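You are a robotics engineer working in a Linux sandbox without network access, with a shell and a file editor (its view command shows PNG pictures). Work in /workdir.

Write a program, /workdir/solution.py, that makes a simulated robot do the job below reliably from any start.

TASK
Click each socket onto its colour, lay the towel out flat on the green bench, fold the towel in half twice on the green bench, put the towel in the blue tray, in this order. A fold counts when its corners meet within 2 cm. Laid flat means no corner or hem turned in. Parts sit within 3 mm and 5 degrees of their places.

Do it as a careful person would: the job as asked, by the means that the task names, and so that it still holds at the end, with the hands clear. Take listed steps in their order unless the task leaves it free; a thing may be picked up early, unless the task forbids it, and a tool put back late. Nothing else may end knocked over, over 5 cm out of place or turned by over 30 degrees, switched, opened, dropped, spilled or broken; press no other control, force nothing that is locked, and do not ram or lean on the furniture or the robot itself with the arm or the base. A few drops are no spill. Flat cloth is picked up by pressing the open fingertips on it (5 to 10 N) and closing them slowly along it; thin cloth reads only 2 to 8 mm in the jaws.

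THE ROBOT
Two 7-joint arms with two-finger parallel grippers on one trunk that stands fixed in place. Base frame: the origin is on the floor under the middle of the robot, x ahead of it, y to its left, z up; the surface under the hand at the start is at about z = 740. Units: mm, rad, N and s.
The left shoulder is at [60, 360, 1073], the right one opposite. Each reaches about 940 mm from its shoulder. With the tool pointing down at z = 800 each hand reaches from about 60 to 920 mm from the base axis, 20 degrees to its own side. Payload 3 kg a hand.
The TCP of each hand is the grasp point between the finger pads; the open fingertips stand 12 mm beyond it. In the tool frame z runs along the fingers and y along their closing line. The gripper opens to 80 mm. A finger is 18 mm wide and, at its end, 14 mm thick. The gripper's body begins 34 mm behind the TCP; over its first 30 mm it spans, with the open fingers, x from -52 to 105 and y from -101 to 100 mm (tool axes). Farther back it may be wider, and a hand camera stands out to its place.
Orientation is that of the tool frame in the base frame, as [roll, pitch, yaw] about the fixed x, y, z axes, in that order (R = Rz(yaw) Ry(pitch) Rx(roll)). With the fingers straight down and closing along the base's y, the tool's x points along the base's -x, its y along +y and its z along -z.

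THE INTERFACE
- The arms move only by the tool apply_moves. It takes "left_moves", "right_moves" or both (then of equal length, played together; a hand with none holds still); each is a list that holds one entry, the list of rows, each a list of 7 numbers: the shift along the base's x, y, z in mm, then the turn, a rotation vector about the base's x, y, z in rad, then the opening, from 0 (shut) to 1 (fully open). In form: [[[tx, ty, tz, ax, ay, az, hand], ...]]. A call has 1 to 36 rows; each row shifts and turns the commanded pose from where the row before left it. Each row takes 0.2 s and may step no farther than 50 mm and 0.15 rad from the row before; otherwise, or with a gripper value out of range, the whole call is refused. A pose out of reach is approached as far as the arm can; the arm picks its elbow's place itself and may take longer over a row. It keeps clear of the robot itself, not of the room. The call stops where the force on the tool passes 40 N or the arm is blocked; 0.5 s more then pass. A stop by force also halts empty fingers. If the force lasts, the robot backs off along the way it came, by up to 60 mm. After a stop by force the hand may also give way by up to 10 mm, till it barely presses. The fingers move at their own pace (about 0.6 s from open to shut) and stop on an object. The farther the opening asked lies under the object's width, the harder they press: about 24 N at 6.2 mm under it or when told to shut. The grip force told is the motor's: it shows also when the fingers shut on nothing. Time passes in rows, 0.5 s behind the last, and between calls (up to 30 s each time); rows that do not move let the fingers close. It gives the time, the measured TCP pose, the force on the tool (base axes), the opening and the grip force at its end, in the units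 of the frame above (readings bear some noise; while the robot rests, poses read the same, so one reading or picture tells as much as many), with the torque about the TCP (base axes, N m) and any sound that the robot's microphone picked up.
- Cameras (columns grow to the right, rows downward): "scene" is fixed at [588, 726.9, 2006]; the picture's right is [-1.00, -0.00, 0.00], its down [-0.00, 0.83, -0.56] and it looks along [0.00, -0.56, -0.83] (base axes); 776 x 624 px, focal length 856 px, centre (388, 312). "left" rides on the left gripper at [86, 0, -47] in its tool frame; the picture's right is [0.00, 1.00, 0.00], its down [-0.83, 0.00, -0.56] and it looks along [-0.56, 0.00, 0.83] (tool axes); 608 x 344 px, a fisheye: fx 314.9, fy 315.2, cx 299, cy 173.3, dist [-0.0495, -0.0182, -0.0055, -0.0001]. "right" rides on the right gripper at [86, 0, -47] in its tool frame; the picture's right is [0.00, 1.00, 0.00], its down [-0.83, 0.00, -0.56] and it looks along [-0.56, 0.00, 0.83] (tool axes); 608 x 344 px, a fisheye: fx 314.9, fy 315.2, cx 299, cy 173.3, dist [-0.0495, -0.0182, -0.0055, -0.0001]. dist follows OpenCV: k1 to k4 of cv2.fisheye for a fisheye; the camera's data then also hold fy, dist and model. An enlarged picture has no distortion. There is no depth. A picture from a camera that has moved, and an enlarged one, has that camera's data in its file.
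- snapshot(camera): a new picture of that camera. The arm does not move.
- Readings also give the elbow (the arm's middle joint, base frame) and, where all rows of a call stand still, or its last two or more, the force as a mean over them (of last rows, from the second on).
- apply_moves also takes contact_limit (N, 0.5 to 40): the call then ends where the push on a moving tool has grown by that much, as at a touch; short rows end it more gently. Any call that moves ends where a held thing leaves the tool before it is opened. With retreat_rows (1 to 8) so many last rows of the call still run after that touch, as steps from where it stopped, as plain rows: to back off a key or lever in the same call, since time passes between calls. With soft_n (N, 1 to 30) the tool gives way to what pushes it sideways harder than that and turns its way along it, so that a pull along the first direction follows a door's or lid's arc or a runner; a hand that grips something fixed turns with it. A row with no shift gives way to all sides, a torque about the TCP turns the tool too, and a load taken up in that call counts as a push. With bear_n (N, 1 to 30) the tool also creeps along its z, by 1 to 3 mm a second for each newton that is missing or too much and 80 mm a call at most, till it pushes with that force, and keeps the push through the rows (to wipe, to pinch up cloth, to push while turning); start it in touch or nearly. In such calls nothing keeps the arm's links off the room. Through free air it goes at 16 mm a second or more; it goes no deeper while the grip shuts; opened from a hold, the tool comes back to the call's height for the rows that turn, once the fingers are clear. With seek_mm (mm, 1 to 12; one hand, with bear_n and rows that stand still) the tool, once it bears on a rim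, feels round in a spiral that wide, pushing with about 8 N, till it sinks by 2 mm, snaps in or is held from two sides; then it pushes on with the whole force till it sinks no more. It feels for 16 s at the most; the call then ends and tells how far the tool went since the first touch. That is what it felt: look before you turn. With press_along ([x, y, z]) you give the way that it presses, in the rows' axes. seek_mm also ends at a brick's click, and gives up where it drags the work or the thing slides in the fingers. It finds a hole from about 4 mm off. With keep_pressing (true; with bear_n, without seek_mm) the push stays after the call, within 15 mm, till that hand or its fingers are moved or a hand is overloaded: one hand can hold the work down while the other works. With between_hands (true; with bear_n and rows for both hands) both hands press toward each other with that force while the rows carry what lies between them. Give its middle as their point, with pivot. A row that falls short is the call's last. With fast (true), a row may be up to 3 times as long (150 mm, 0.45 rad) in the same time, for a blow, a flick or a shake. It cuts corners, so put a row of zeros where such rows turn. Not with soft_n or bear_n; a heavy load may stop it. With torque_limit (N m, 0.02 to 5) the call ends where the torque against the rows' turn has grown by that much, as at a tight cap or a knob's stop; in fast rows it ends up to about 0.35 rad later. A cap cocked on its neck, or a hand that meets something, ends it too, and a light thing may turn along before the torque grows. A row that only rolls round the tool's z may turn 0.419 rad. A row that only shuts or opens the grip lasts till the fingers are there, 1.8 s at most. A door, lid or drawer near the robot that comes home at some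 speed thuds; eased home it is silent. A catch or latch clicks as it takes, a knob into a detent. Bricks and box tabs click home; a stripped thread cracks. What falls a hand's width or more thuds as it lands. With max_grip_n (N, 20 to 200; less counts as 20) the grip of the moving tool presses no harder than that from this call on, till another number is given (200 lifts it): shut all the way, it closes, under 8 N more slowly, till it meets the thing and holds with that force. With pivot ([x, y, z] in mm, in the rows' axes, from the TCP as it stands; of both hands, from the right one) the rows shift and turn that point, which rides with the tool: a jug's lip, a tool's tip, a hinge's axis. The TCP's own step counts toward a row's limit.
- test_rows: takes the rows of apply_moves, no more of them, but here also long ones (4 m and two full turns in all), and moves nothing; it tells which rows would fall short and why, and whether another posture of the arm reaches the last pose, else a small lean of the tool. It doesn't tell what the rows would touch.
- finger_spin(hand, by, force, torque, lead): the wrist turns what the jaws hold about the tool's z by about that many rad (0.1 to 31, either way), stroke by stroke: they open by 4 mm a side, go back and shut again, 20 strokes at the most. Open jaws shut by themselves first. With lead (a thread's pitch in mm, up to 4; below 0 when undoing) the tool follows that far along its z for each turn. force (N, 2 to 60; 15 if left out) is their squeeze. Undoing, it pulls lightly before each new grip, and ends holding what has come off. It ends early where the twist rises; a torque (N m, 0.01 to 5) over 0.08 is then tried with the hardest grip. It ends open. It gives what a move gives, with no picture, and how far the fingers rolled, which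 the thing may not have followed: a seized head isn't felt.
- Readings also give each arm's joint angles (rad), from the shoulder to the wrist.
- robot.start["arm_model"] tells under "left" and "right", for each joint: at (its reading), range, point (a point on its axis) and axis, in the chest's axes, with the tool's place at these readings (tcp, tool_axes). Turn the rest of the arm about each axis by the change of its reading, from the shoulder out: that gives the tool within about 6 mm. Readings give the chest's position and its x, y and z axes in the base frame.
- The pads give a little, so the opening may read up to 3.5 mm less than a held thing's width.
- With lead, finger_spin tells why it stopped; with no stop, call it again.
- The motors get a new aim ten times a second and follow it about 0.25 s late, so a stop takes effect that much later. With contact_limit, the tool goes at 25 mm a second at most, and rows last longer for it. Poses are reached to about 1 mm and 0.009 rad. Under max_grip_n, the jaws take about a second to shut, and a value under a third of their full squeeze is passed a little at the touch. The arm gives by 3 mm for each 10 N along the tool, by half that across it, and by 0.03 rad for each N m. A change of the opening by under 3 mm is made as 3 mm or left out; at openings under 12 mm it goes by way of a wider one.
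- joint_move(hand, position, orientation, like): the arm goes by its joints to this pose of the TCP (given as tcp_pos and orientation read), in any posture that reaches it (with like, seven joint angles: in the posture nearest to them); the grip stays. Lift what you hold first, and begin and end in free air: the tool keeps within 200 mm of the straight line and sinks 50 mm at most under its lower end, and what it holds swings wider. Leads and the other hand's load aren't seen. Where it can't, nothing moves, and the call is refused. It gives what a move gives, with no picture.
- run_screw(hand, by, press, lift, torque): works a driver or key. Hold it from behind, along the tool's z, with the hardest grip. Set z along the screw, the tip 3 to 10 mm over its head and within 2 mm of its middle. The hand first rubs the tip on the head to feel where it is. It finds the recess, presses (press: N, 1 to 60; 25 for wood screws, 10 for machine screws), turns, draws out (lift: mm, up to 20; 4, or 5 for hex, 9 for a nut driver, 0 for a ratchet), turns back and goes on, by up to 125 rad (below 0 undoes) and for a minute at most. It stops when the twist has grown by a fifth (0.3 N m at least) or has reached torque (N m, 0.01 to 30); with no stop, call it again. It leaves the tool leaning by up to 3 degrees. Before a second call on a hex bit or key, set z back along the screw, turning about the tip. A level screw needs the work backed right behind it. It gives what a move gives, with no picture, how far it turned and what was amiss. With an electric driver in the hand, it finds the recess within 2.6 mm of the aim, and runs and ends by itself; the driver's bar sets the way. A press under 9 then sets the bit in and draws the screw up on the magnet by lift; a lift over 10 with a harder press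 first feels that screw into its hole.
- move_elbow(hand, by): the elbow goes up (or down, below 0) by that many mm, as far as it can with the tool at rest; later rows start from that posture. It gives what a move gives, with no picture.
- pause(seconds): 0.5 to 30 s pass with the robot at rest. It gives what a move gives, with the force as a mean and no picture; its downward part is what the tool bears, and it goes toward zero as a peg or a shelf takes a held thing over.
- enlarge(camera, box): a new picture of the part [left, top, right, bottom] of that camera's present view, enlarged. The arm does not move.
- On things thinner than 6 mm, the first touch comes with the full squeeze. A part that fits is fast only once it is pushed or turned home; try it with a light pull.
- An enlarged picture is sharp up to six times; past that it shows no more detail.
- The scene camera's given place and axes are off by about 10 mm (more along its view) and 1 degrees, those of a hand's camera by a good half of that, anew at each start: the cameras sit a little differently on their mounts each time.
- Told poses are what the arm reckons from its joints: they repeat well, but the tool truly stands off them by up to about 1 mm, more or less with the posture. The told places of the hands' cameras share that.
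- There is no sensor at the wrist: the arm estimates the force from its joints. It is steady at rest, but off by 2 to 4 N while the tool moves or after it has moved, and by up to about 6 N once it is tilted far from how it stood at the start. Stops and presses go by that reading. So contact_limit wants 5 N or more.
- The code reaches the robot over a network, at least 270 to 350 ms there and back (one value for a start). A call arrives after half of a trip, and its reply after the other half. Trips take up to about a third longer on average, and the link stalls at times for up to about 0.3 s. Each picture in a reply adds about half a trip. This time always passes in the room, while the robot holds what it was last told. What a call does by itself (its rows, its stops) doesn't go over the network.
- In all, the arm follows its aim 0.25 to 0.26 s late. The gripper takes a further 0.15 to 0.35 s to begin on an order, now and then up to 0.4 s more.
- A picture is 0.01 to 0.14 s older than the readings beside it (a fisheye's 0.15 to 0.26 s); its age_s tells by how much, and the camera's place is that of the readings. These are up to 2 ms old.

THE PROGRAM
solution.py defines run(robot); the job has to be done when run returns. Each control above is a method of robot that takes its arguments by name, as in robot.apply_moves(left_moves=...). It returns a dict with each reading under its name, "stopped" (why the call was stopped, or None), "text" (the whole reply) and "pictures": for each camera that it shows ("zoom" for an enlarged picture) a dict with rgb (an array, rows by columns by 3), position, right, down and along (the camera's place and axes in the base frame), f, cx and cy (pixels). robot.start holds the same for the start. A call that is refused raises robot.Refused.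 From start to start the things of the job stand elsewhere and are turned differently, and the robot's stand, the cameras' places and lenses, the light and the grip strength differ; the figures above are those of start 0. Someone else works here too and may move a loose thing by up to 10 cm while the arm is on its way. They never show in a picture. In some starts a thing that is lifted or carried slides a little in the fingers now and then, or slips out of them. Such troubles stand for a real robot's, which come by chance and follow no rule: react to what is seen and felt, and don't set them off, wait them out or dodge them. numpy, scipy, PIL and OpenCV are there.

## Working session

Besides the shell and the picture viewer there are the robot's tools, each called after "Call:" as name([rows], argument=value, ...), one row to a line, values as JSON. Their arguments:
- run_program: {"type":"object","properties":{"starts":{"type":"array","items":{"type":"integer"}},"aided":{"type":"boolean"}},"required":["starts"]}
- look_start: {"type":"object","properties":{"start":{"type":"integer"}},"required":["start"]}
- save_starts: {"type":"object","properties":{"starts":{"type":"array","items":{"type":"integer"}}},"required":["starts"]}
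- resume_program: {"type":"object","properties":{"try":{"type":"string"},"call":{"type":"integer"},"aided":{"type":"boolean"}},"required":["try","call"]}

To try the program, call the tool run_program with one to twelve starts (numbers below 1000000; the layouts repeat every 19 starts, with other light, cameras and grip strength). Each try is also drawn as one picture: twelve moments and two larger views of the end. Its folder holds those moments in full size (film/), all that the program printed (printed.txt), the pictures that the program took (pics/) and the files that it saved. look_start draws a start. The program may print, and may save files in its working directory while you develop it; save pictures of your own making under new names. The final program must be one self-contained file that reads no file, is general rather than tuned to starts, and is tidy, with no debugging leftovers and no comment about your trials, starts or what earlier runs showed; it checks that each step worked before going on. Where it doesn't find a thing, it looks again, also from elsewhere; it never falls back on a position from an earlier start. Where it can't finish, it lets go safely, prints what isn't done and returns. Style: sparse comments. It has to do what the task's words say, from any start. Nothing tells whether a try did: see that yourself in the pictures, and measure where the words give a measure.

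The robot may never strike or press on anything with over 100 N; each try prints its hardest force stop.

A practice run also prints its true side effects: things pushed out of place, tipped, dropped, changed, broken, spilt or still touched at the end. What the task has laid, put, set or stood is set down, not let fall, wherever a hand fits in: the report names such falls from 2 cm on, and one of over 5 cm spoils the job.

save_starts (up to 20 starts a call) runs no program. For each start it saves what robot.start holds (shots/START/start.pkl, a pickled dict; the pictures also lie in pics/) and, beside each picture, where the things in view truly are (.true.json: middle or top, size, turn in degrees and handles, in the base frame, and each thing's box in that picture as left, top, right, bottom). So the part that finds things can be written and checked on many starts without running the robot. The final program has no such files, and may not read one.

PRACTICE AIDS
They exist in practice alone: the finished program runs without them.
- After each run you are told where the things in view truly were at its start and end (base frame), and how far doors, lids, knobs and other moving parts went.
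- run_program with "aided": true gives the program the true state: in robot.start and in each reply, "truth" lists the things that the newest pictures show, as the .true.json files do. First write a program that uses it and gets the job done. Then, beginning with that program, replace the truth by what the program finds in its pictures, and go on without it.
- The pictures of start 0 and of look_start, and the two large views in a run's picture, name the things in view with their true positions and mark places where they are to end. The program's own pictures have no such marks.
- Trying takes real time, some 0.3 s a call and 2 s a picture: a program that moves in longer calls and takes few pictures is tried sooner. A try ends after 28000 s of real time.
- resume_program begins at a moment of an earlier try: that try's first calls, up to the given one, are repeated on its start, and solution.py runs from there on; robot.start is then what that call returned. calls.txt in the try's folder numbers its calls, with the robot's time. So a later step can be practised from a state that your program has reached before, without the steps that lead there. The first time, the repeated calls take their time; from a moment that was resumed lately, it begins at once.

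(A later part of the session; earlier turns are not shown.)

```bash
cd /workdir && cat src/80_towel_job.py
```

```text
# ---------------------------------------------------------------- spreading and folding the towel

TOUCH = BENCH + 14
HOVER = BENCH + 75
HANG = BENCH + 385
HELD = 0.8
PINCH, INSET, BESIDE = 42, 15, 42
ROUNDS = 16
FIRST_LAY, SECOND_LAY = way(np.radians(235)), way(np.radians(-50))


def fold_path(start, shift, drop):
    """The arc along which a hanging fold is laid down."""
    return [at(start + shift * np.sin(t) ** 1.18, TOUCH + 13 + (drop - 25) * max(np.cos(t), 0) ** 1.18)
            for t in np.linspace(0, np.pi / 2, 11)]


def lay_path(end, ahead, height=HANG):
    """The way along which the hanging towel is drawn down, so that its hem trails and it has no slack."""
    knee = at(end - 315 * ahead, height - 50)
    return [at(end - 425 * ahead, height), *np.linspace(knee, at(end, TOUCH + 13), 6)]


def ease(station):
    return {hand: eased(hand, *pose) for hand, pose in station.items()}


class TowelJob:
    """A station is a dict of (position, axes) for the hands at work."""

    def __init__(self, arms, rail, board):
        self.arms, self.tray = arms, Tray(arms)
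        self.left_out = [rail.outline(10), board.outline(10)]
        self.left_limit = np.r_[rail.outline(), board.outline()][:, 1].min()
        sockets = [Socket(c, rail.seat(c), rail.up).hull(2) for c in range(8)]
        self.fixtures = np.concatenate(sockets + [np.linspace(rail.hull()[:4], rail.hull()[4:], 40).reshape(-1, 3),
                                                  board.rim(BOARD)])
        self.near_edge = 315.0
        self.missed = []
        self.chance = np.random.default_rng(0)

    @property
    def middle(self):
        return np.array([max(self.near_edge + 212, 540), self.left_limit - 262])

    def run(self):
        self.make_room()
        for attempts_left in range(4, -1, -1):
            try:
                self.put_in_tray(self.fold_again(self.fold_once(self.lay_flat(afresh=attempts_left < 4))))
                return
            except Trouble as trouble:
                note("TROUBLE", trouble)
                self.let_go()
                if not attempts_left:
                    raise

    # -- looking

    def make_room(self):
        """Measures the bench, and slides the tray aside and square to it."""
        views = self.views_round(self.middle, 480)
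        grid = Grid([100, self.left_limit - 480], [700, self.left_limit - 30], 2.0)
        maps = [view.flatten(grid, BENCH) for view in views]
        top = np.all([(np.maximum(bench_likeness(rgb), cloth_evidence(rgb)) > 0.4) | (free < 0.9) for rgb, free in maps], axis=0)
        self.near_edge = grid.xy[np.cumsum(top.mean(1) - 0.35).argmin(), 0, 0] + 2
        note("bench", self.near_edge, self.left_limit)
        self.arms.park("left")
        self.tray.find((520, self.left_limit - 520))
        place = self.tray.place
        shift = np.array([self.middle[0] + 20, min(self.left_limit - 645, place.middle[1])]) - place.middle
        if abs(shift[0]) > 60 or shift[1] < -15 or abs(place.angle) > 0.15:
            self.tray.slide(shift, -place.angle)

    def views_round(self, middle, radius):
        arms, views = self.arms, []
        for far in HANDS:
            goals = {}
            for hand in HANDS:
                p, axes = arms.viewpoint(hand, at(middle, BENCH), -SIDE[hand] * (2.36 if hand == far else 0.9), 0, 500)
                goals[hand] = [(at(arms.tcp(hand), max(arms.tcp(hand)[2], BENCH + 120)),), (p, axes, 80)]
            arms.move(goals)
            views += [arms.look(hand, at(middle, BENCH), radius) for hand in HANDS]
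        for hand in HANDS:
            arms.straighten(hand)
        return views

    def survey(self):
        for shift, radius in (((0, 0), 350), ((0, -150), 520), ((60, 150), 520)):
            towel = Towel(self.views_round(self.middle + shift, radius), self.middle + shift, self.left_out)
            note("STATE", towel.share, truth(self, towel), *([towel.lengths, towel.gaps, towel.astray] if towel.share > 0.05 else []))
            if towel.share > 0.1:
                return towel
        raise Trouble("the towel was not found")

    # -- planning

    def possible(self, *stations, opening=50):
        """Whether the arms can take these stations, clear of each other and of the things about."""
        obstacles = np.r_[self.fixtures, self.tray.place.rim(RIM)] + 8 * UP
        for station in stations:
            for hand, (p, axes) in station.items():
                if (not in_reach(hand, p, axes) or wrist_angle(hand, p, lean_and_yaw(hand, p, axes)[3])[1] > 2.6
                        or p[2] < HOVER and clearance(p + 8 * UP, axes, opening, obstacles) < 7):
                    return False
            if len(station) == 2 and arms_apart(station) < 25:
                return False
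        return True

    def pressing(self, hand, xy, yaw, opening, pitch=0.0):
        """A pose with both fingertips on the cloth, leaning about their line if the arm needs it; or None."""
        poses = ((at(xy, TOUCH + 9 * abs(pitch + lean)), tool(yaw, pitch + lean)) for lean in (0, 0.12, -0.12, 0.25, -0.25))
        return next((pose for pose in poses if self.possible({hand: pose}, opening=opening)), None)

    def within_bounds(self, corners, overhang=0.0):
        rim = np.linspace(corners, np.roll(corners, 1, 0), 12).reshape(-1, 2)
        return (corners[:, 0].min() > self.near_edge + 5 - overhang and corners[:, 1].max() < self.left_limit - 8
                and self.tray.place.outside(rim).min() > 5)

    # -- handling cloth

    def follow(self, *stations, step=45.0, **options):
        return self.arms.move({hand: [station[hand] for station in stations] for hand in stations[0]}, step, **options)

    def holding(self):
        return [hand for hand in HANDS if self.arms.opening[hand] < 1 and self.arms.width(hand) > HELD]

    def carry(self, *stations, step=25.0):
        for _ in range(3):
            stopped = self.follow(*map(ease, stations), step=step)
            if len(self.holding()) < len(stations[0]):
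                raise Trouble("the towel slipped out of the fingers")
            misses = [max(norm(self.arms.tcp(hand) - p) for hand, (p, _) in station.items()) for station in stations]
            if stopped or misses[-1] < 25:
                break
            stations = stations[int(np.argmin(misses)):]
        if stopped or misses[-1] >= 25:
            raise Trouble("a hand did not get through with the towel")

    def hover(self, station, opening):
        """Brings the hands over a station, each from its own side; a hand that is not needed keeps away."""
        arms, goals = self.arms, {}
        for hand in HANDS:
            here, side = arms.tcp(hand), SIDE[hand]
            p, axes = station.get(hand, (at((400, 560 * side), 0), tool()))
            wide = at((p[0], side * max(side * p[1], side * self.middle[1] + 200)), BENCH + (150 if hand in station else 330))
            if len(station) == 1 and hand in station and norm(here[:2] - p[:2]) < 400 and here[2] < BENCH + 200:
                wide = at((here + p) / 2, HOVER + 30)
            goals[hand] = [(at(here, max(here[2], HOVER + 30)),), (*eased(hand, wide, axes), opening),
                           eased(hand, at(p, HOVER) if hand in station else wide, axes)]
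        arms.travel(goals)

    def touch(self, station, opening):
        self.arms.travel({hand: [(p + 12 * UP, axes, opening)] for hand, (p, axes) in station.items()}, step=25)
        self.arms.move({hand: (p + UP,) for hand, (p, _) in station.items()}, step=5, contact_limit=9)

    def withdraw(self, hands):
        arms = self.arms
        apart = 50 * unit(at(arms.tcp("left") - arms.tcp("right"), 0)) * (len(hands) == 2)
        high = {hand: at(arms.tcp(hand), max(arms.tcp(hand)[2], HOVER + 15)) for hand in hands}
        arms.move({hand: [eased(hand, q, arms.pose(hand)[1]) for q in (p, p + SIDE[hand] * apart + 20 * UP)]
                   for hand, p in high.items()}, step=30)

    def check_unmoved(self, towel, station):
        for hand, (p, _) in station.items():
            if not towel.still_at(self.arms.look(hand, at(p, CLOTH), 60), p[:2]):
                note("MOVED", hand)
                return False
        return True

    def pinch(self, station, opening, tries=3):
        """Presses the open fingertips on the cloth and closes them; a hand that gets nothing tries wider."""
        arms = self.arms
        for more in range(tries):
            wide = opening + 8 * more
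            if more:
                arms.move({hand: [(at(p, TOUCH + 20),), (None, None, wide), ()] for hand, (p, _) in station.items()})
            self.touch(station, wide)
            arms.grip(station, [wide, *np.arange(wide, 0, -8), 0, 0, 0], bear_n=7 + more)
            if min(arms.now[hand + "_grip_force"] for hand in station) < 12:
                arms.grip(station, [0] * 4)
            note("pinched", [arms.width(hand) for hand in station])
            station = {hand: pose for hand, pose in station.items() if arms.width(hand) < HELD}
            if not station:
                return
        self.missed += [p[:2] for p, _ in station.values()]
        raise Trouble("the fingers missed the towel")

    def release(self, hands, ahead, stroke=False):
        """Opens the fingers and takes them up, out of the pleat's way; or first strokes a hem that lies back on top."""
        self.arms.grip(hands, [30])
        poses = {hand: self.arms.pose(hand) for hand in hands}
        shifts = [at(40 * ahead, -6)] if stroke else [at(12 * ahead, 12), at(25 * ahead, 45)]
        self.follow(*(ease({hand: (p + shift, axes) for hand, (p, axes) in poses.items()}) for shift in shifts), step=12)
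        self.withdraw(hands)

    def let_go(self):
        """Gets the hands empty and clear after a mishap, laying down what they hold."""
        arms, hands = self.arms, self.holding()
        if len(hands) == 1 and arms.tcp(hands[0])[2] > HOVER:
            try:
                return self.lay_by_one(hands[0])
            except Trouble:
                hands = self.holding()
        if hands:
            inward = max(self.middle[0] - min(arms.tcp(hand)[0] for hand in hands), 0)
            arms.move({hand: [(arms.tcp(hand) + [inward, 0, 30],), (at(arms.tcp(hand) + [inward, 0, 0], HOVER),)] for hand in hands})
            arms.move({hand: (at(arms.tcp(hand), TOUCH + 10),) for hand in hands}, step=5, contact_limit=9)
        arms.grip(HANDS, [40])
        self.withdraw(HANDS)

    # -- laying it flat

    def lay_flat(self, afresh=False):
        sweeps, shares = 0, [0.0] * 2 * afresh
        for _ in range(ROUNDS):
            towel = self.survey()
            shares.append(towel.share)
            square = towel.is_oblong(0, TOWEL + 2, TOWEL + 2, 13, 70) and towel.astray.max() < 12 and not afresh
            square = square and self.within_bounds(towel.corners) and np.abs(towel.middle - self.middle).max() < 40
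            flaps = np.flatnonzero(towel.gaps > (14 if sweeps else 11))
            afresh = False
            try:
                if square and not len(flaps):
                    return towel
                if square and sweeps < 2:
                    sweeps += 1
                    for k in flaps:
                        self.sweep(towel, k)
                elif towel.outline[:, 0].min() < self.near_edge + 12:
                    self.drag(towel, np.array([80.0, 0]))
                else:
                    tangled = len(shares) > 2 and max(shares[-3:]) < 0.6
                    sweeps, shares = 0, [] if tangled else shares
                    self.spread(towel, tangled)
            except Trouble as trouble:
                note("TROUBLE", trouble)
                self.let_go()
        raise Trouble("the towel would not lie flat")

    def abreast(self, x, z, span, axes):
        return {hand: (np.array([x, self.middle[1] + SIDE[hand] * span / 2, z]), axes[hand]) for hand in HANDS}

    def hem_grasps(self, hand, tip, run):
        """Poses that scoop up the hem beside a tip, each with the way out; a pinch would crease a corner for good."""
        xy, out = tip.beside(run)
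        poses = (self.pressing(hand, xy - INSET * out, heading(out) + turn, PINCH + 8) for turn in (np.pi / 2, -np.pi / 2))
        return [(*pose, out) for pose in poses if pose]

    def plan_spread(self, towel, tips):
        """How to take two tips, one to a hand: the stations from the pinch till it hangs, and the way along x that its top faces away from."""
        line = tips["left"].xy - tips["right"].xy
        lay = 1 if (towel.middle - tips["right"].xy) @ across(line) > 0 else -1
        plans = []
        for grasps in product(*(self.hem_grasps(hand, tip, -lay * SIDE[hand] * BESIDE) for hand, tip in tips.items())):
            middle, half = (grasps[0][0] + grasps[1][0]) / 2, (grasps[0][0] - grasps[1][0]) / 2
            swing, shrink = wrap(np.pi / 2 - heading(half)), max(norm(half) - 12, 105) / norm(half) - 1
            stations, strains = [{} for _ in range(7)], []
            for hand, (p, axes, out) in zip(HANDS, grasps):
                yaw = lean_and_yaw(hand, p, axes)[3]
                turn = swing + np.clip(wrap(heading([lay, 0]) - heading(out) - swing), -1.2, 1.2)
                final, strain = wrist_angle(hand, self.middle + [0, 150 * SIDE[hand]], yaw + turn)
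                strains.append(strain + abs(final - yaw - turn))
                for station, t in zip(stations, np.linspace(0, 1, 7)):
                    station[hand] = (at(middle + t * (at(self.middle, 0) - middle), TOUCH + (HANG - TOUCH) * np.sqrt(t))
                                     + SIDE[hand] * (1 + t * shrink) * rot(t * swing * UP) @ half, tool(yaw + t * turn))
                stations[0][hand] = (p, axes)
            if max(strains) < 2.4 and self.possible(stations[0], *map(ease, stations[1:]), opening=PINCH):
                plans.append((max(strains), stations))
        return plans and (min(plans, key=lambda plan: plan[0])[1], lay)

    def spread(self, towel, tangled):
        """Takes the towel by what seem to be neighbouring corners, or else by one tip, and lays it down afresh."""
        tips = towel.tips()
        worth = {tip: np.sqrt(tip.crisp) + 0.15 * self.chance.random()
                 - 0.5 * sum(norm(tip.xy - xy) < 60 for xy in self.missed[-4:]) for tip in tips}

        def merit(pair):
            line = pair[0].xy - pair[1].xy
            length = norm(line)
            return worth[pair[0]] + worth[pair[1]] + (length / 350 if length < TOWEL + 18 else 0) + 0.15 * line[1] / length

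        pairs = [pair for pair in permutations(tips, 2) if norm(pair[0].xy - pair[1].xy) > 170 and (pair[0].xy - pair[1].xy)[1] > -90]
        pairs = sorted(pairs, key=merit, reverse=True)[:0 if tangled else 6]
        if towel.share > 0.85 and towel.is_oblong(0, TOWEL, TOWEL, 60, 60):
            near = towel.facing([-1, 0])
            pairs.insert(0, (towel.corner_tip(near), towel.corner_tip(near + 1)))
        for pair in pairs:
            plan = self.plan_spread(towel, dict(zip(HANDS, pair)))
            if plan:
                note("## spread", plan[1], [(t.xy, t.crisp, label(self, t)) for t in pair])
                return self.lay_by_two(*plan)
        for tip in sorted(tips, key=worth.get, reverse=True):
            for hand, run in product(sorted(HANDS, key=lambda h: -SIDE[h] * tip.xy[1]), (BESIDE, -BESIDE)):
                for p, axes, _ in self.hem_grasps(hand, tip, run):
                    note("## by one", hand, tip.xy, tip.crisp, label(self, tip))
                    self.hover({hand: (p, axes)}, PINCH)
                    self.pinch({hand: (p, axes)}, PINCH)
                    return self.lay_by_one(hand)
        self.drag(towel, self.middle - towel.middle)

    def lay_by_two(self, stations, lay):
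        """Lifts the towel by two places, pulls it taut and draws it onto the bench.

        If it seems to hang by one hem, it is drawn in over the bench's edge, which keeps the other from turning under.
        """
        arms = self.arms
        self.hover(stations[0], PINCH)
        self.pinch(stations[0], PINCH, tries=2)
        self.carry({hand: (p + 30 * UP, axes) for hand, (p, axes) in stations[0].items()}, *stations[1:], step=40)
        axes = {hand: pose[1] for hand, pose in stations[-1].items()}
        taut = self.follow(self.abreast(self.middle[0], HANG, 400, axes), step=4, contact_limit=5)
        span = norm(arms.tcp("left") - arms.tcp("right")) - (12 if taut else 0)
        note("taut", span, [arms.width(hand) for hand in HANDS])
        ahead = np.array([1.0 if span < 335 else lay, 0])
        if span < 335:
            start, end = self.near_edge - 32, self.middle[0] + 170
            path = [(start, HANG), *np.linspace((start, HANG - 100), (end, TOUCH + 13), 7)]
        else:
            path = [p[::2] for p in lay_path(self.middle + 165 * ahead, ahead)]
        self.carry(*(self.abreast(x, z, span, axes) for x, z in path))
        self.release(HANDS, ahead, stroke=ahead[0] != lay)

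    def lay_by_one(self, hand):
        arms = self.arms
        arms.park(*(other for other in HANDS if other != hand))
        for ahead in map(way, SIDE[hand] * np.radians([127, 145, 165, 20])):
            down = [{hand: (p, tool())} for p in lay_path(self.middle + 235 * ahead, ahead, HANG + 70)]
            if self.possible(*map(ease, down)):
                break
        here, axes = arms.pose(hand)
        self.carry({hand: (at(here, max(here[2], BENCH + 300)), tool(lean_and_yaw(hand, here, axes)[3]))}, *down, step=35)
        self.release([hand], ahead)

    def drag(self, towel, shift):
        """Presses on the towel, well forward on the line that its rear end is to follow, and slides it."""
        ahead = unit(shift)
        rear = towel.outline[towel.outline @ ahead < (towel.outline @ ahead).min() + 10].mean(0)
        spots = towel.grid.xy[cv2.erode(np.uint8(towel.mask), disc(14)) > 0][::97]
        for xy in spots[np.argsort(2 * np.abs((spots - rear) @ across(ahead)) - np.minimum((spots - rear) @ ahead, 300))]:
            for hand, turn in product(sorted(HANDS, key=lambda h: -SIDE[h] * xy[1]), (0, np.pi)):
                end = self.pressing(hand, xy + shift, heading(shift) + turn, 30)
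                station = end and {hand: (at(xy, end[0][2]), end[1])}
                if end and self.possible(station, opening=30):
                    note("## drag", hand, xy, shift)
                    self.hover(station, 30)
                    self.touch(station, 30)
                    count = int(norm(shift) / 10) + 1
                    self.arms.play({hand: [[*share * shift, 0, 0, 0, 0, 30 / 80] for share in [0, 0] + [1 / count] * count]}, bear_n=5)
                    return self.withdraw([hand])
        raise Trouble("the towel is out of reach")

    def sweep(self, towel, k):
        """Strokes a corner outward with one hand while the other holds the towel down."""
        arms, corner = self.arms, towel.corners[k]
        out = unit(towel.normals[k] + towel.normals[k - 1])
        for hand, turn, aside in product(sorted(HANDS, key=lambda h: -SIDE[h] * out[1]), (0, np.pi), (0, 1, 2)):
            other = HANDS[hand == "left"]
            start, end = (self.pressing(hand, corner - inside * out, heading(out) + turn, 10) for inside in (2 * towel.gaps[k] + 25, 8))
            spot = towel.middle - 40 * out + [0, 60 * aside * SIDE[other]]
            anchor = self.pressing(other, spot, 0, 10)
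            if start and end and anchor and self.possible({hand: (start[0], end[1]), other: anchor}, {hand: end, other: anchor}, opening=10):
                break
        else:
            return
        note("## sweep", hand, corner, towel.gaps[k])
        station = {hand: (at(start[0], end[0][2]), end[1]), other: anchor}
        self.hover(station, 0)
        self.touch(station, 0)
        arms.grip([other], [0] * 3, bear_n=10, keep_pressing=True)
        arms.grip([hand], [0] * 2, bear_n=3)
        z = arms.tcp(hand)[2] + 2
        arms.move({hand: [(at(arms.tcp(hand), z),), (at(end[0], z),)]}, step=6)
        arms.grip([hand], [0] * 6, bear_n=8)
        self.withdraw(HANDS)

    # -- folding

    def fold(self, towel, station, facing, lay, centre, both_layers=None):
        """Lifts the cloth by its middle line, so that the halves hang together, and lays it down with the fold ahead.

        The half that looks toward facing comes to lie beneath, with the fold toward lay.
        """
        if None in station.values():
            raise Trouble("the towel lies out of reach")
        turn = wrap(heading(lay) - heading(facing))
        middle = sum(p for p, _ in station.values())[:2] / 2
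        arm = {hand: at(p[:2] - middle + 2 * unit(p[:2] - middle), 0) for hand, (p, _) in station.items()}
        drop = TOWEL / 2 - 4

        def held(p, share):
            return {hand: (p + rot(share * turn * UP) @ arm[hand], rot(share * turn * UP) @ axes) for hand, (_, axes) in station.items()}

        start = centre - 121 * lay
        swing = [held(at(middle + t * (start - middle), BENCH + drop + 23), t) for t in np.linspace(0, 1, 9)]
        down = [held(p, 1) for p in fold_path(start, 196 * lay, drop)]
        if not self.possible(station, *map(ease, swing[::2] + down[-1:])):
            raise Trouble("the towel lies where it cannot be folded")
        self.hover(station, 52)
        if not self.check_unmoved(towel, station):
            self.withdraw(HANDS)
            return False
        self.pinch(station, 52)
        note([self.arms.look(hand, self.arms.tcp(hand), 50).name for hand in HANDS if both_layers])
        self.carry(*swing)
        note("hangs", [self.arms.width(hand) for hand in HANDS], self.arms.look("scene", at(start, 850), 260).name, truth(self))
        self.carry(*down, step=20)
        self.release(HANDS, lay)
        return True

    def fold_once(self, towel):
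        for _ in range(3):
            k = towel.facing([-1, 0])
            station = {}
            for hand, side in zip(HANDS, (k - 1, k + 1)):
                out = towel.normals[side % 4]
                station[hand] = self.pressing(hand, towel.on_side(side) - 11 * out, heading(-out), 60)
            note("## fold 1")
            folded = self.fold(towel, station, towel.normals[k], FIRST_LAY, self.middle + [10, 0])
            towel = self.survey()
            if folded:
                if not towel.is_oblong(towel.facing(FIRST_LAY), TOWEL + 1, TOWEL / 2, 13, 13):
                    raise Trouble("the first fold is not neat")
                return towel
        raise Trouble("the towel does not lie still")

    def fold_again(self, strip):
        for _ in range(3):
            spine = strip.facing(FIRST_LAY)
            station = {}
            for hand, side, inside, lean in (("left", spine + 2, 7, 0.12), ("right", spine, 13, 0.06)):
                out = strip.normals[side % 4]
                station[hand] = self.pressing(hand, strip.on_side(side) - inside * out, heading(-out), 60, -lean)
            note("## fold 2")
            folded = self.fold(strip, station, strip.normals[(spine + 1) % 4], SECOND_LAY, self.middle + [-40, 40], "left")
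            strip = self.survey()
            if folded:
                if not strip.is_oblong(0, TOWEL / 2, TOWEL / 2, 15, 14):
                    raise Trouble("the second fold is not neat")
                return strip
        raise Trouble("the towel does not lie still")

    # -- into the tray

    def put_in_tray(self, packet):
        """Takes the folded towel by its fold and tows it over the rim, so that it stays flat."""
        arms, tray = self.arms, self.tray
        arms.park("left")
        tray.find(tray.place.middle)
        k = packet.facing(SECOND_LAY)
        out = packet.normals[k]
        station = {"right": (at(packet.on_side(k) - 15 * out, TOUCH), rot(at(0.04 * across(out), 0)) @ tool(heading(out) + np.pi / 2))}
        note("## tow")
        self.hover(station, 40)
        if not self.check_unmoved(packet, station):
            raise Trouble("the towel was moved")
        self.touch(station, 40)
        # The inner finger stays put and pins the layers while the outer one sweeps the fold up to it.
        gaps = np.r_[[40] * 3, np.arange(36, 8, -4), [0] * 4]
        creep = np.r_[0, 0, -np.diff(np.maximum(gaps, 6))[:-1]] / 2
        arms.play({"right": [[*-c * out, 0, 0, 0, 0, gap / 80] for c, gap in zip(creep, gaps)]}, bear_n=8)
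        arms.grip(["right"], [0] * 2)
        note("spine", arms.width("right"))
        into = min(np.r_[tray.place.axes.T, -tray.place.axes.T], key=lambda axis: axis[1])
        p = arms.tcp("right")
        tail, stations = p[:2] - 100 * out, []
        for q in [p + 12 * UP] + [at(tray.place.middle + along * into, TOUCH + height)
                                  for along, height in ((-260, 25), (-170, 60), (-60, 60), (40, 40), (66, 14))]:
            for r in np.linspace(p, q, int(norm(q - p) / 20) + 2)[1:]:
                tail = r[:2] + 100 * unit(tail - r[:2])
                stations.append({"right": (r, tool(heading(r[:2] - tail) + np.pi / 2))})
            p = q
        self.carry(*stations)
        arms.grip(["right"], [30])
        arms.rise("right", BENCH + 120)
        self.check_in_tray()

    def check_in_tray(self):
        middle = self.tray.place.middle
        packet = Towel([self.tray.overlook(middle, yaw, -0.2, 240) for yaw in (0.3, 2.4)], middle, z=CLOTH + 5)
        note("IN TRAY", packet.share, truth(self, packet), *([packet.lengths, packet.gaps, packet.astray, self.tray.place.outside(packet.outline).max()] if packet.share > 0.05 else []))
        if packet.share < 0.2 or self.tray.place.outside(packet.outline).max() > 0 or not packet.is_oblong(0, TOWEL / 2, TOWEL / 2, 20, 18):
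            raise Trouble("the towel does not lie neatly in the tray")

    def return_tray(self):
        if self.tray.place:
            self.arms.park("left")
            self.tray.find(self.tray.place.middle)
            self.tray.slide(-self.tray.moved, -self.tray.turned)
```

```bash
cd /workdir && cat src/10_head.py src/20_view.py src/50_arms.py
```

```text
"""Clicks the sockets onto their rail, then spreads the towel, folds it twice and lays it in the tray.

Units are mm, rad and N in the robot's base frame.
"""
from itertools import islice, permutations, product

import cv2
import numpy as np
from scipy.ndimage import gaussian_filter1d, minimum_filter1d
from scipy.optimize import least_squares
from scipy.spatial.transform import Rotation

HANDS = ("left", "right")
SIDE = {"left": 1, "right": -1}
BENCH = 740.0
UP = np.array([0.0, 0.0, 1.0])
DOWN = np.diag([-1.0, 1.0, -1.0])
SQUARE = np.array([[1.0, 1], [-1, 1], [-1, -1], [1, -1]])


class Trouble(Exception):
    """A step did not work out; it may be tried again."""


def rot(vector):
    return Rotation.from_rotvec(vector).as_matrix()


def rotvec(matrix):
    return Rotation.from_matrix(matrix).as_rotvec()


def tool(yaw=0.0, pitch=0.0):
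    """Fingers down, turned by yaw; a positive pitch lifts the camera."""
    return rot([0, 0, yaw]) @ rot([0, pitch, 0]) @ DOWN


def norm(v):
    return float(np.linalg.norm(v))


def unit(v):
    v = np.asarray(v, float)
    return v / (np.linalg.norm(v, axis=-1, keepdims=True) + 1e-12)


def at(xy, z):
    return np.array([xy[0], xy[1], z], float)


def heading(v):
    return float(np.arctan2(v[1], v[0]))


def way(angle):
    return np.array([np.cos(angle), np.sin(angle)])


def across(v):
    return np.array([-v[1], v[0]])


def wrap(angle):
    return (angle + np.pi) % (2 * np.pi) - np.pi


def frame_along(z, x=(1.0, 0.0, 0.0)):
    """A frame with the given z axis whose x axis is as near to x as can be."""
    z = unit(z)
    y = np.cross(z, x)
    if norm(y) < 1e-6:
        y = np.cross(z, [0, 1.0, 0])
    y = unit(y)
    return np.column_stack([np.cross(y, z), y, z])


def turn_between(a, b):
    """The least turn, as a rotation vector, that takes direction a to direction b."""
    return unit(np.cross(a, b)) * np.arccos(np.clip(a @ b, -1, 1))


def box_corners(low, high):
    return np.array([[x, y, z] for x in (low[0], high[0]) for y in (low[1], high[1]) for z in (low[2], high[2])], float)


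# ---------------------------------------------------------------- pictures

COLOURS = ("pink", "red", "orange", "yellow", "green", "blue", "purple", "white")
HUES = ((347, 16, 0.18, 0.72), (3, 12, 0.55, 9), (24, 12, 0.58, 9), (48, 14, 0.55, 9),
        (122, 30, 0.42, 9), (218, 24, 0.35, 9), (272, 32, 0.2, 9))


def ramp(x, low, high):
    return np.clip((x - low) / (high - low), 0, 1)


def hue_sat_val(rgb):
    hsv = cv2.cvtColor(np.asarray(rgb, np.float32).reshape(-1, 1, 3) / 255, cv2.COLOR_RGB2HSV)
    return np.moveaxis(hsv.reshape(np.shape(rgb)), -1, 0)


def likeness(rgb, colour):
    """How well pixels match one of COLOURS, from 0 to 1."""
    hue, sat, val = hue_sat_val(rgb)
    if COLOURS[colour] == "white":
        return ramp(sat, 0.3, 0.2) * ramp(val, 0.15, 0.3)
    middle, spread, palest, deepest = HUES[colour]
    off = np.abs((hue - middle + 180) % 360 - 180)
    return (ramp(off, spread, spread / 2) * ramp(sat, palest - 0.06, palest + 0.06)
            * ramp(sat, deepest + 0.06, deepest - 0.06) * ramp(val, 0.05, 0.1))


def blur(image, sigma):
    return cv2.GaussianBlur(np.asarray(image, np.float32), (0, 0), sigma)


def disc(radius):
    return cv2.getStructuringElement(cv2.MORPH_ELLIPSE, (2 * int(radius) + 1,) * 2)


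def lattice(reach, step):
    line = np.arange(-reach, reach + step / 2, step)
    return np.stack(np.meshgrid(line, line, [0.0]), -1).reshape(-1, 3)


def camera_pose(picture):
    return np.array(picture["position"], float), np.column_stack([picture["right"], picture["down"], picture["along"]])


class View:
    """A picture without distortion; mount is the camera's error as a shift and a turn in its own axes."""

    def __init__(self, picture, camera, mount):
        self.camera = camera
        self.img = blur(picture["rgb"], 0.8)
        self.told = camera_pose(picture)
        self.f = picture["f"]
        self.centre = np.array([picture["cx"], picture["cy"]]) - 0.5
        self.free = np.ones(self.img.shape[:2], np.float32)
        self.fields = {}
        self.set_mount(mount)

    def set_mount(self, mount):
        p, axes = self.told
        self.p, self.axes = p + axes @ mount[:3], axes @ rot(mount[3:])

    def project(self, points):
        q = (np.asarray(points, float) - self.p) @ self.axes
        return self.centre + self.f * q[..., :2] / np.maximum(q[..., 2:], 1e-3)

    def scale(self, point):
        """Pixels per mm at a point."""
        return self.f / max((point - self.p) @ self.axes[:, 2], 20.0)

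    def hide(self, points):
        """Leaves out the part of the picture that a convex thing covers."""
        uv = np.clip(self.project(points), -9999, 9999).astype(np.int32)
        cv2.fillConvexPoly(self.free, cv2.convexHull(uv), 0)

    def sample(self, uv, image=None):
        image = self.img if image is None else image
        flat = np.clip(uv.reshape(-1, 2), -9, 9999).astype(np.float32)
        grid = np.resize(flat, (-(-len(flat) // 1024), 1024, 2))
        out = cv2.remap(image, grid, None, cv2.INTER_LINEAR)
        return out.reshape((-1,) + image.shape[2:])[:len(flat)].reshape(uv.shape[:-1] + image.shape[2:])

    def sees(self, points):
        return self.sample(self.project(points), self.free)

    def flatten(self, grid, z):
        """The picture laid onto a level plane, and where that plane is in view."""
        uv = self.project(grid.points(z))
        return self.sample(uv), self.sample(uv, self.free)

    def edge_field(self, sigma):
        """The way of the edges at each pixel (as a doubled angle), whatever their contrast."""
        sigma = max(round(2 * sigma) / 2, 0.5)
        if sigma not in self.fields:
            self.fields[sigma] = blur(edge_ways(blur(self.img, 0.3 + sigma / 3)), sigma) * self.free[..., None]
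        return self.fields[sigma]


def edge_ways(image):
    gx, gy = (cv2.Sobel(image, cv2.CV_32F, *d, scale=0.125) for d in ((1, 0), (0, 1)))
    xx, yy, xy = (gx * gx).sum(2), (gy * gy).sum(2), (gx * gy).sum(2)
    return np.dstack([xx - yy, 2 * xy]) / (xx + yy + 12)[..., None]


class Grid:
    """A map of a rectangle of the bench: rows run along x, columns along y."""

    def __init__(self, low, high, cell):
        self.low, self.cell = np.array(low[:2], float), cell
        self.xy = np.stack(np.meshgrid(*(np.arange(a, b, cell) for a, b in zip(low[:2], high[:2])), indexing="ij"), -1)
        self.shape = self.xy.shape[:2]

    def points(self, z):
        return np.dstack([self.xy, np.full(self.shape, z)])

    def pixel(self, xy):
        return ((np.asarray(xy)[..., :2] - self.low) / self.cell)[..., ::-1]

    def place(self, pixel):
        return self.low + np.asarray(pixel, float)[..., ::-1] * self.cell

    def paint(self, outline):
        mask = np.zeros(self.shape, np.uint8)
        cv2.fillPoly(mask, [np.round(self.pixel(outline)).astype(np.int32)], 1)
        return mask > 0

    def peaks(self, score, count, apart):
        score, found = score.copy(), []
        while len(found) < count and score.max() > 0:
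            found.append(self.xy[np.unravel_index(score.argmax(), self.shape)])
            score[np.linalg.norm(self.xy - found[-1], axis=2) < apart] = 0
        return found

    def find_rectangle(self, evidence, half, headings):
        """The middle and heading of the rectangle with the most evidence in it and the least round it."""
        reach = int(np.hypot(*half) / self.cell + 8)
        around = Grid([-reach * self.cell] * 2, [(reach + 0.5) * self.cell] * 2, self.cell)
        best = (-np.inf, None, 0.0)
        for angle in headings:
            out = (np.abs(around.xy @ np.column_stack([way(angle), across(way(angle))])) - half).max(2)
            kernel = np.clip(-out / self.cell, -1, 1) * (out < 15) * np.where(out > -15, 1, 0.2)
            score = cv2.filter2D(np.float32(evidence), -1, np.float32(kernel / np.abs(kernel).sum()), borderType=0)
            if score.max() > best[0]:
                best = (score.max(), self.xy[np.unravel_index(score.argmax(), self.shape)], angle)
        return Rectangle(best[1], best[2], half), best[0]


class Rectangle:
    def __init__(self, middle, angle, half):
        self.middle, self.angle, self.half = np.array(middle, float), angle, np.array(half, float)
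        self.axes = np.column_stack([way(angle), across(way(angle))])

    def outline(self, margin=0.0):
        return self.middle + SQUARE * (self.half + margin) @ self.axes.T

    def rim(self, z):
        corners = self.outline()
        return np.array([at(xy, z) for xy in np.linspace(corners, np.roll(corners, 1, 0), 50).reshape(-1, 2)])

    def outside(self, xy):
        """How far points lie outside; negative within."""
        return (np.abs((np.asarray(xy)[..., :2] - self.middle) @ self.axes) - self.half).max(-1)


def bench_likeness(rgb):
    hue, sat, val = hue_sat_val(rgb)
    return ramp(np.abs(hue - 128), 55, 42) * ramp(sat, 0.12, 0.2) * ramp(val, 0.04, 0.08)


# ---------------------------------------------------------------- the arms

def bearing(hand, p):
    return heading([p[0] - 60, p[1] - 360 * SIDE[hand]])


def wrist_angle(hand, p, yaw):
    """The yaw as the wrist would turn to it, and how far that is from the middle of its range."""
    middle = bearing(hand, p) - 0.785 * SIDE[hand]
    return middle + wrap(yaw - middle), abs(wrap(yaw - middle))


def lean_and_yaw(hand, p, axes):
    lean = turn_between(-UP, axes[:, 2])
    return np.r_[lean, wrist_angle(hand, p, heading(-(rot(-lean) @ axes)[:, 0]))[0]]


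def skeleton(hand, p, axes):
    """Balls (x, y, z, radius) that stand for an arm with its elbow up, and how far its wrist is from its shoulder."""
    shoulder = np.array([60.0, 360 * SIDE[hand], 1073])
    flange = p - 207 * axes[:, 2]
    wrist = flange + 88 * unit(np.cross(axes[:, 2], np.cross(shoulder - flange, axes[:, 2])))
    span = norm(wrist - shoulder)
    along = np.clip((span ** 2 + 327 ** 2 - 393 ** 2) / (2 * span), -327, 327)
    frame = frame_along(wrist - shoulder, UP)
    elbow = shoulder + frame @ [np.sqrt(327 ** 2 - along ** 2), 0, along]
    limbs = ((p + axes @ [0, -75, -65], p + axes @ [0, 75, -65], 32), (p, p + axes @ [85, 0, -80], 30),
             (p - 130 * axes[:, 2], p - 230 * axes[:, 2], 55), (flange, wrist, 62), (wrist, elbow, 72), (elbow, shoulder, 70))
    return np.concatenate([np.c_[np.linspace(a, b, 8), [radius] * 8] for a, b, radius in limbs]), span


def in_reach(hand, p, axes):
    return 228 < skeleton(hand, p, axes)[1] < 703


def eased(hand, p, axes):
    """The pose, leaned as little as will do, so that the wrist is neither too far from the shoulder nor too near."""
    hinge = at(across(way(bearing(hand, p))), 0)
    for lean in sorted(np.arange(-0.7, 0.71, 0.05), key=abs):
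        if 245 < skeleton(hand, p, rot(lean * hinge) @ axes)[1] < 690:
            return p, rot(lean * hinge) @ axes
    return p, axes


def arms_apart(poses):
    """The least distance between the arms at these poses."""
    a, b = (skeleton(hand, *poses[hand][:2])[0] for hand in HANDS)
    return (np.linalg.norm(a[:, None, :3] - b[:, :3], axis=2) - a[:, 3:] - b[:, 3]).min()


def clearance(p, axes, opening, obstacles):
    """The least distance of the gripper from the bench and from a cloud of points."""
    gap = opening / 2
    boxes = np.array([[[-9, gap, -20], [9, gap + 15, 12.5]], [[-13, gap, -34], [13, gap + 30, -17]],
                      [[-24, 0, -150], [24, 102, -34]], [[-52, 0, -150], [-24, 50, -49]],
                      [[24, 0, -150], [96, 30, -50]], [[24, 0, -150], [106, 30, -62]]])
    local = (obstacles - p) @ axes
    local[:, 1] = np.abs(local[:, 1])
    outside = np.maximum(np.maximum(boxes[:, :1] - local, local - boxes[:, 1:]), 0)
    corners = np.concatenate([box_corners(low * [1, 0, 1] - high * [0, 1, 0], high) for low, high in boxes])
    return min(np.linalg.norm(outside, axis=2).min(initial=99), (p + corners @ axes.T)[:, 2].min() - BENCH + 3)


class Arms:
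    """Both arms and the cameras. A goal is (position, axes, opening in mm); None or nothing keeps what is."""

    def __init__(self, robot):
        self.robot, self.now = robot, robot.start
        self.opening = {hand: min(80.0, self.width(hand)) for hand in HANDS}
        self.mounts = {camera: np.zeros(6) for camera in ("scene",) + HANDS}
        self.eyes = {}
        for hand in HANDS:
            p, axes = self.pose(hand)
            eye, eye_axes = camera_pose(robot.start["pictures"][hand])
            self.eyes[hand] = (axes.T @ (eye - p), axes.T @ eye_axes)

    def pose(self, hand):
        return self.tcp(hand), Rotation.from_euler("xyz", self.now[hand + "_orientation"]).as_matrix()

    def tcp(self, hand):
        return np.array(self.now[hand + "_tcp_pos"], float)

    def width(self, hand):
        return self.now[hand + "_gripper_width"]

    def plan(self, goals, step):
        goals = {hand: g if isinstance(g, list) else [g] for hand, g in goals.items()}
        state = {hand: (*self.pose(hand), self.opening[hand]) for hand in goals}
        rows = {hand: [] for hand in goals}
        for legs in zip(*goals.values()):
            spans, count = {}, 1
            for hand, leg in zip(goals, legs):
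                old = state[hand]
                new = state[hand] = tuple(o if n is None else n for o, n in zip(old, (*leg, None, None, None)))
                a, b = lean_and_yaw(hand, *old[:2]), lean_and_yaw(hand, *new[:2])
                spans[hand] = (new[0] - old[0], a, b)
                count = max(count, norm(new[0] - old[0]) / step, (norm(b[:3] - a[:3]) + abs(b[3] - a[3])) / 0.14)
            count = int(np.ceil(count))
            for hand, (shift, a, b) in spans.items():
                turns = [rot(q[:3]) @ tool(q[3]) for q in np.linspace(a, b, count + 1)]
                rows[hand] += [[*shift / count, *rotvec(s @ r.T), state[hand][2] / 80] for r, s in zip(turns, turns[1:])]
        return rows

    def play(self, rows, **options):
        """Plays the rows; gives the reason if they were stopped."""
        for first in range(0, len(next(iter(rows.values()))), 36):
            part = {hand: [[float(x) for x in row] for row in r[first:first + 36]] for hand, r in rows.items()}
            self.now = self.robot.apply_moves(**{hand + "_moves": [r] for hand, r in part.items()}, **options)
            self.opening.update({hand: 80 * r[-1][6] for hand, r in part.items()})
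            if self.now["stopped"]:
                return self.now["stopped"]
        return None

    def move(self, goals, step=45.0, **options):
        return self.play(self.plan(goals, step), **options)

    def go(self, hand, *goals, step=45.0):
        """A move of one hand that has to arrive."""
        self.travel({hand: list(goals)}, step)

    def travel(self, goals, step=45.0):
        ends = {hand: [goal[0] for goal in legs if goal[0] is not None][-1] for hand, legs in goals.items()}
        for _ in range(2):
            stopped = self.move(goals, step)
            miss = max(norm(self.tcp(hand) - end) for hand, end in ends.items())
            if stopped or miss < 3 or miss > 20:
                break
            goals = {hand: (end,) for hand, end in ends.items()}
        if stopped or miss > 6:
            raise Trouble(f"a hand did not get through: {stopped or 'out of reach'}")

    def grip(self, hands, openings, **options):
        return self.play({hand: [[0] * 6 + [o / 80] for o in openings] for hand in hands}, **options)

    def wait(self, seconds):
        self.now = self.robot.pause(seconds=seconds)

    def reaches(self, hand, *goals):
        """Whether the last goal is in reach by way of the others."""
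        steps = np.array(self.plan({hand: list(goals)}, 45.0)[hand])
        rows = []
        for part in np.array_split(steps, min(len(steps), 36)):
            turn = np.linalg.multi_dot([np.eye(3)] + [rot(row[3:6]) for row in part[::-1]])
            rows.append([float(x) for x in (*part[:, :3].sum(0), *rotvec(turn), 1)])
        try:
            return "would fall short" not in self.robot.test_rows(**{hand + "_moves": [rows]})["text"]
        except self.robot.Refused:
            return False

    def rise(self, hand, z):
        if self.tcp(hand)[2] < z:
            self.move({hand: (at(self.tcp(hand), z),)})

    def park(self, *hands):
        """Takes hands up and aside, out of each other's way."""
        self.move({hand: [(at(self.tcp(hand), max(self.tcp(hand)[2], BENCH + 150)),),
                          (at((400, 560 * SIDE[hand]), BENCH + 330), tool(), 80)] for hand in hands})

    def straighten(self, hand):
        """Brings an arm whose elbow has wandered back to the upright posture; the hand has to be in free air."""
        p, axes = self.pose(hand)
        joints, side, aim = self.now[hand + "_joint angles"], SIDE[hand], bearing(hand, p)
        elbow = skeleton(hand, p, axes)[0][39, :3]
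        if norm(elbow - self.now[hand + "_elbow"]) < 60 and abs(joints[2]) < 1.2:
            return
        lean = np.arctan2((elbow[:2] - [60, 360 * side]) @ way(aim), elbow[2] - 1073) - 0.255
        like = [-side * aim, lean, 0, joints[3], 0, np.pi - lean - joints[3], side * (lean_and_yaw(hand, p, axes)[3] - aim)]
        try:
            self.now = self.robot.joint_move(hand=hand, position=p.tolist(), orientation=self.now[hand + "_orientation"],
                                             like=[float(q) for q in like])
        except self.robot.Refused as refused:
            note("REFUSED", refused)
            self.now = self.robot.move_elbow(hand=hand, by=300)
        note("straightened", hand, np.array(joints), np.array(self.now[hand + "_joint angles"]), norm(elbow - self.now[hand + "_elbow"]))

    def viewpoint(self, hand, point, yaw, pitch, distance):
        """The pose from which the hand's camera looks straight at a point."""
        axes = tool(yaw, pitch)
        eye, eye_axes = self.eyes[hand]
        return point - axes @ (eye + distance * eye_axes[:, 2]), axes

    def look(self, camera, point, radius):
        """An enlarged picture of a ball round a point, with the fingers marked as hiding what is behind them."""
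        picture = self.robot.start["pictures"][camera]
        eye, eye_axes = camera_pose(picture)
        if camera in HANDS:
            p, axes = self.pose(camera)
            eye, eye_axes = p + axes @ self.eyes[camera][0], axes @ self.eyes[camera][1]
        q = (point - eye) @ eye_axes
        off = np.arctan2(norm(q[:2]), q[2])
        off = off * (1 + picture["dist"][0] * off ** 2) if camera in HANDS else np.tan(off)
        size = np.array(picture["rgb"].shape[1::-1])
        half = picture["f"] * np.arctan2(radius, norm(q))
        middle = np.clip([picture["cx"], picture["cy"]] + picture["f"] * off * unit(q[:2]), 10, size - 10)
        box = np.r_[np.maximum(middle - half, 0), np.minimum(middle + half, size)]
        reply = self.robot.enlarge(camera=camera, box=[int(b) for b in box])
        view = View(reply["pictures"]["zoom"], camera, self.mounts[camera])
        if camera in HANDS:
            gap, margin = self.width(camera) / 2, 0.5 if self.mounts[camera].any() else 6.0
            finger = np.r_[box_corners([-9 - margin, gap - margin, -20], [9 + margin, gap + 15 + margin, 12 + margin]),
                           box_corners([-14, gap + 10, -40], [14, gap + 36, -34])]
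            for side in (1, -1):
                view.hide(p + finger * [1, side, 1] @ axes.T)
        return view
```

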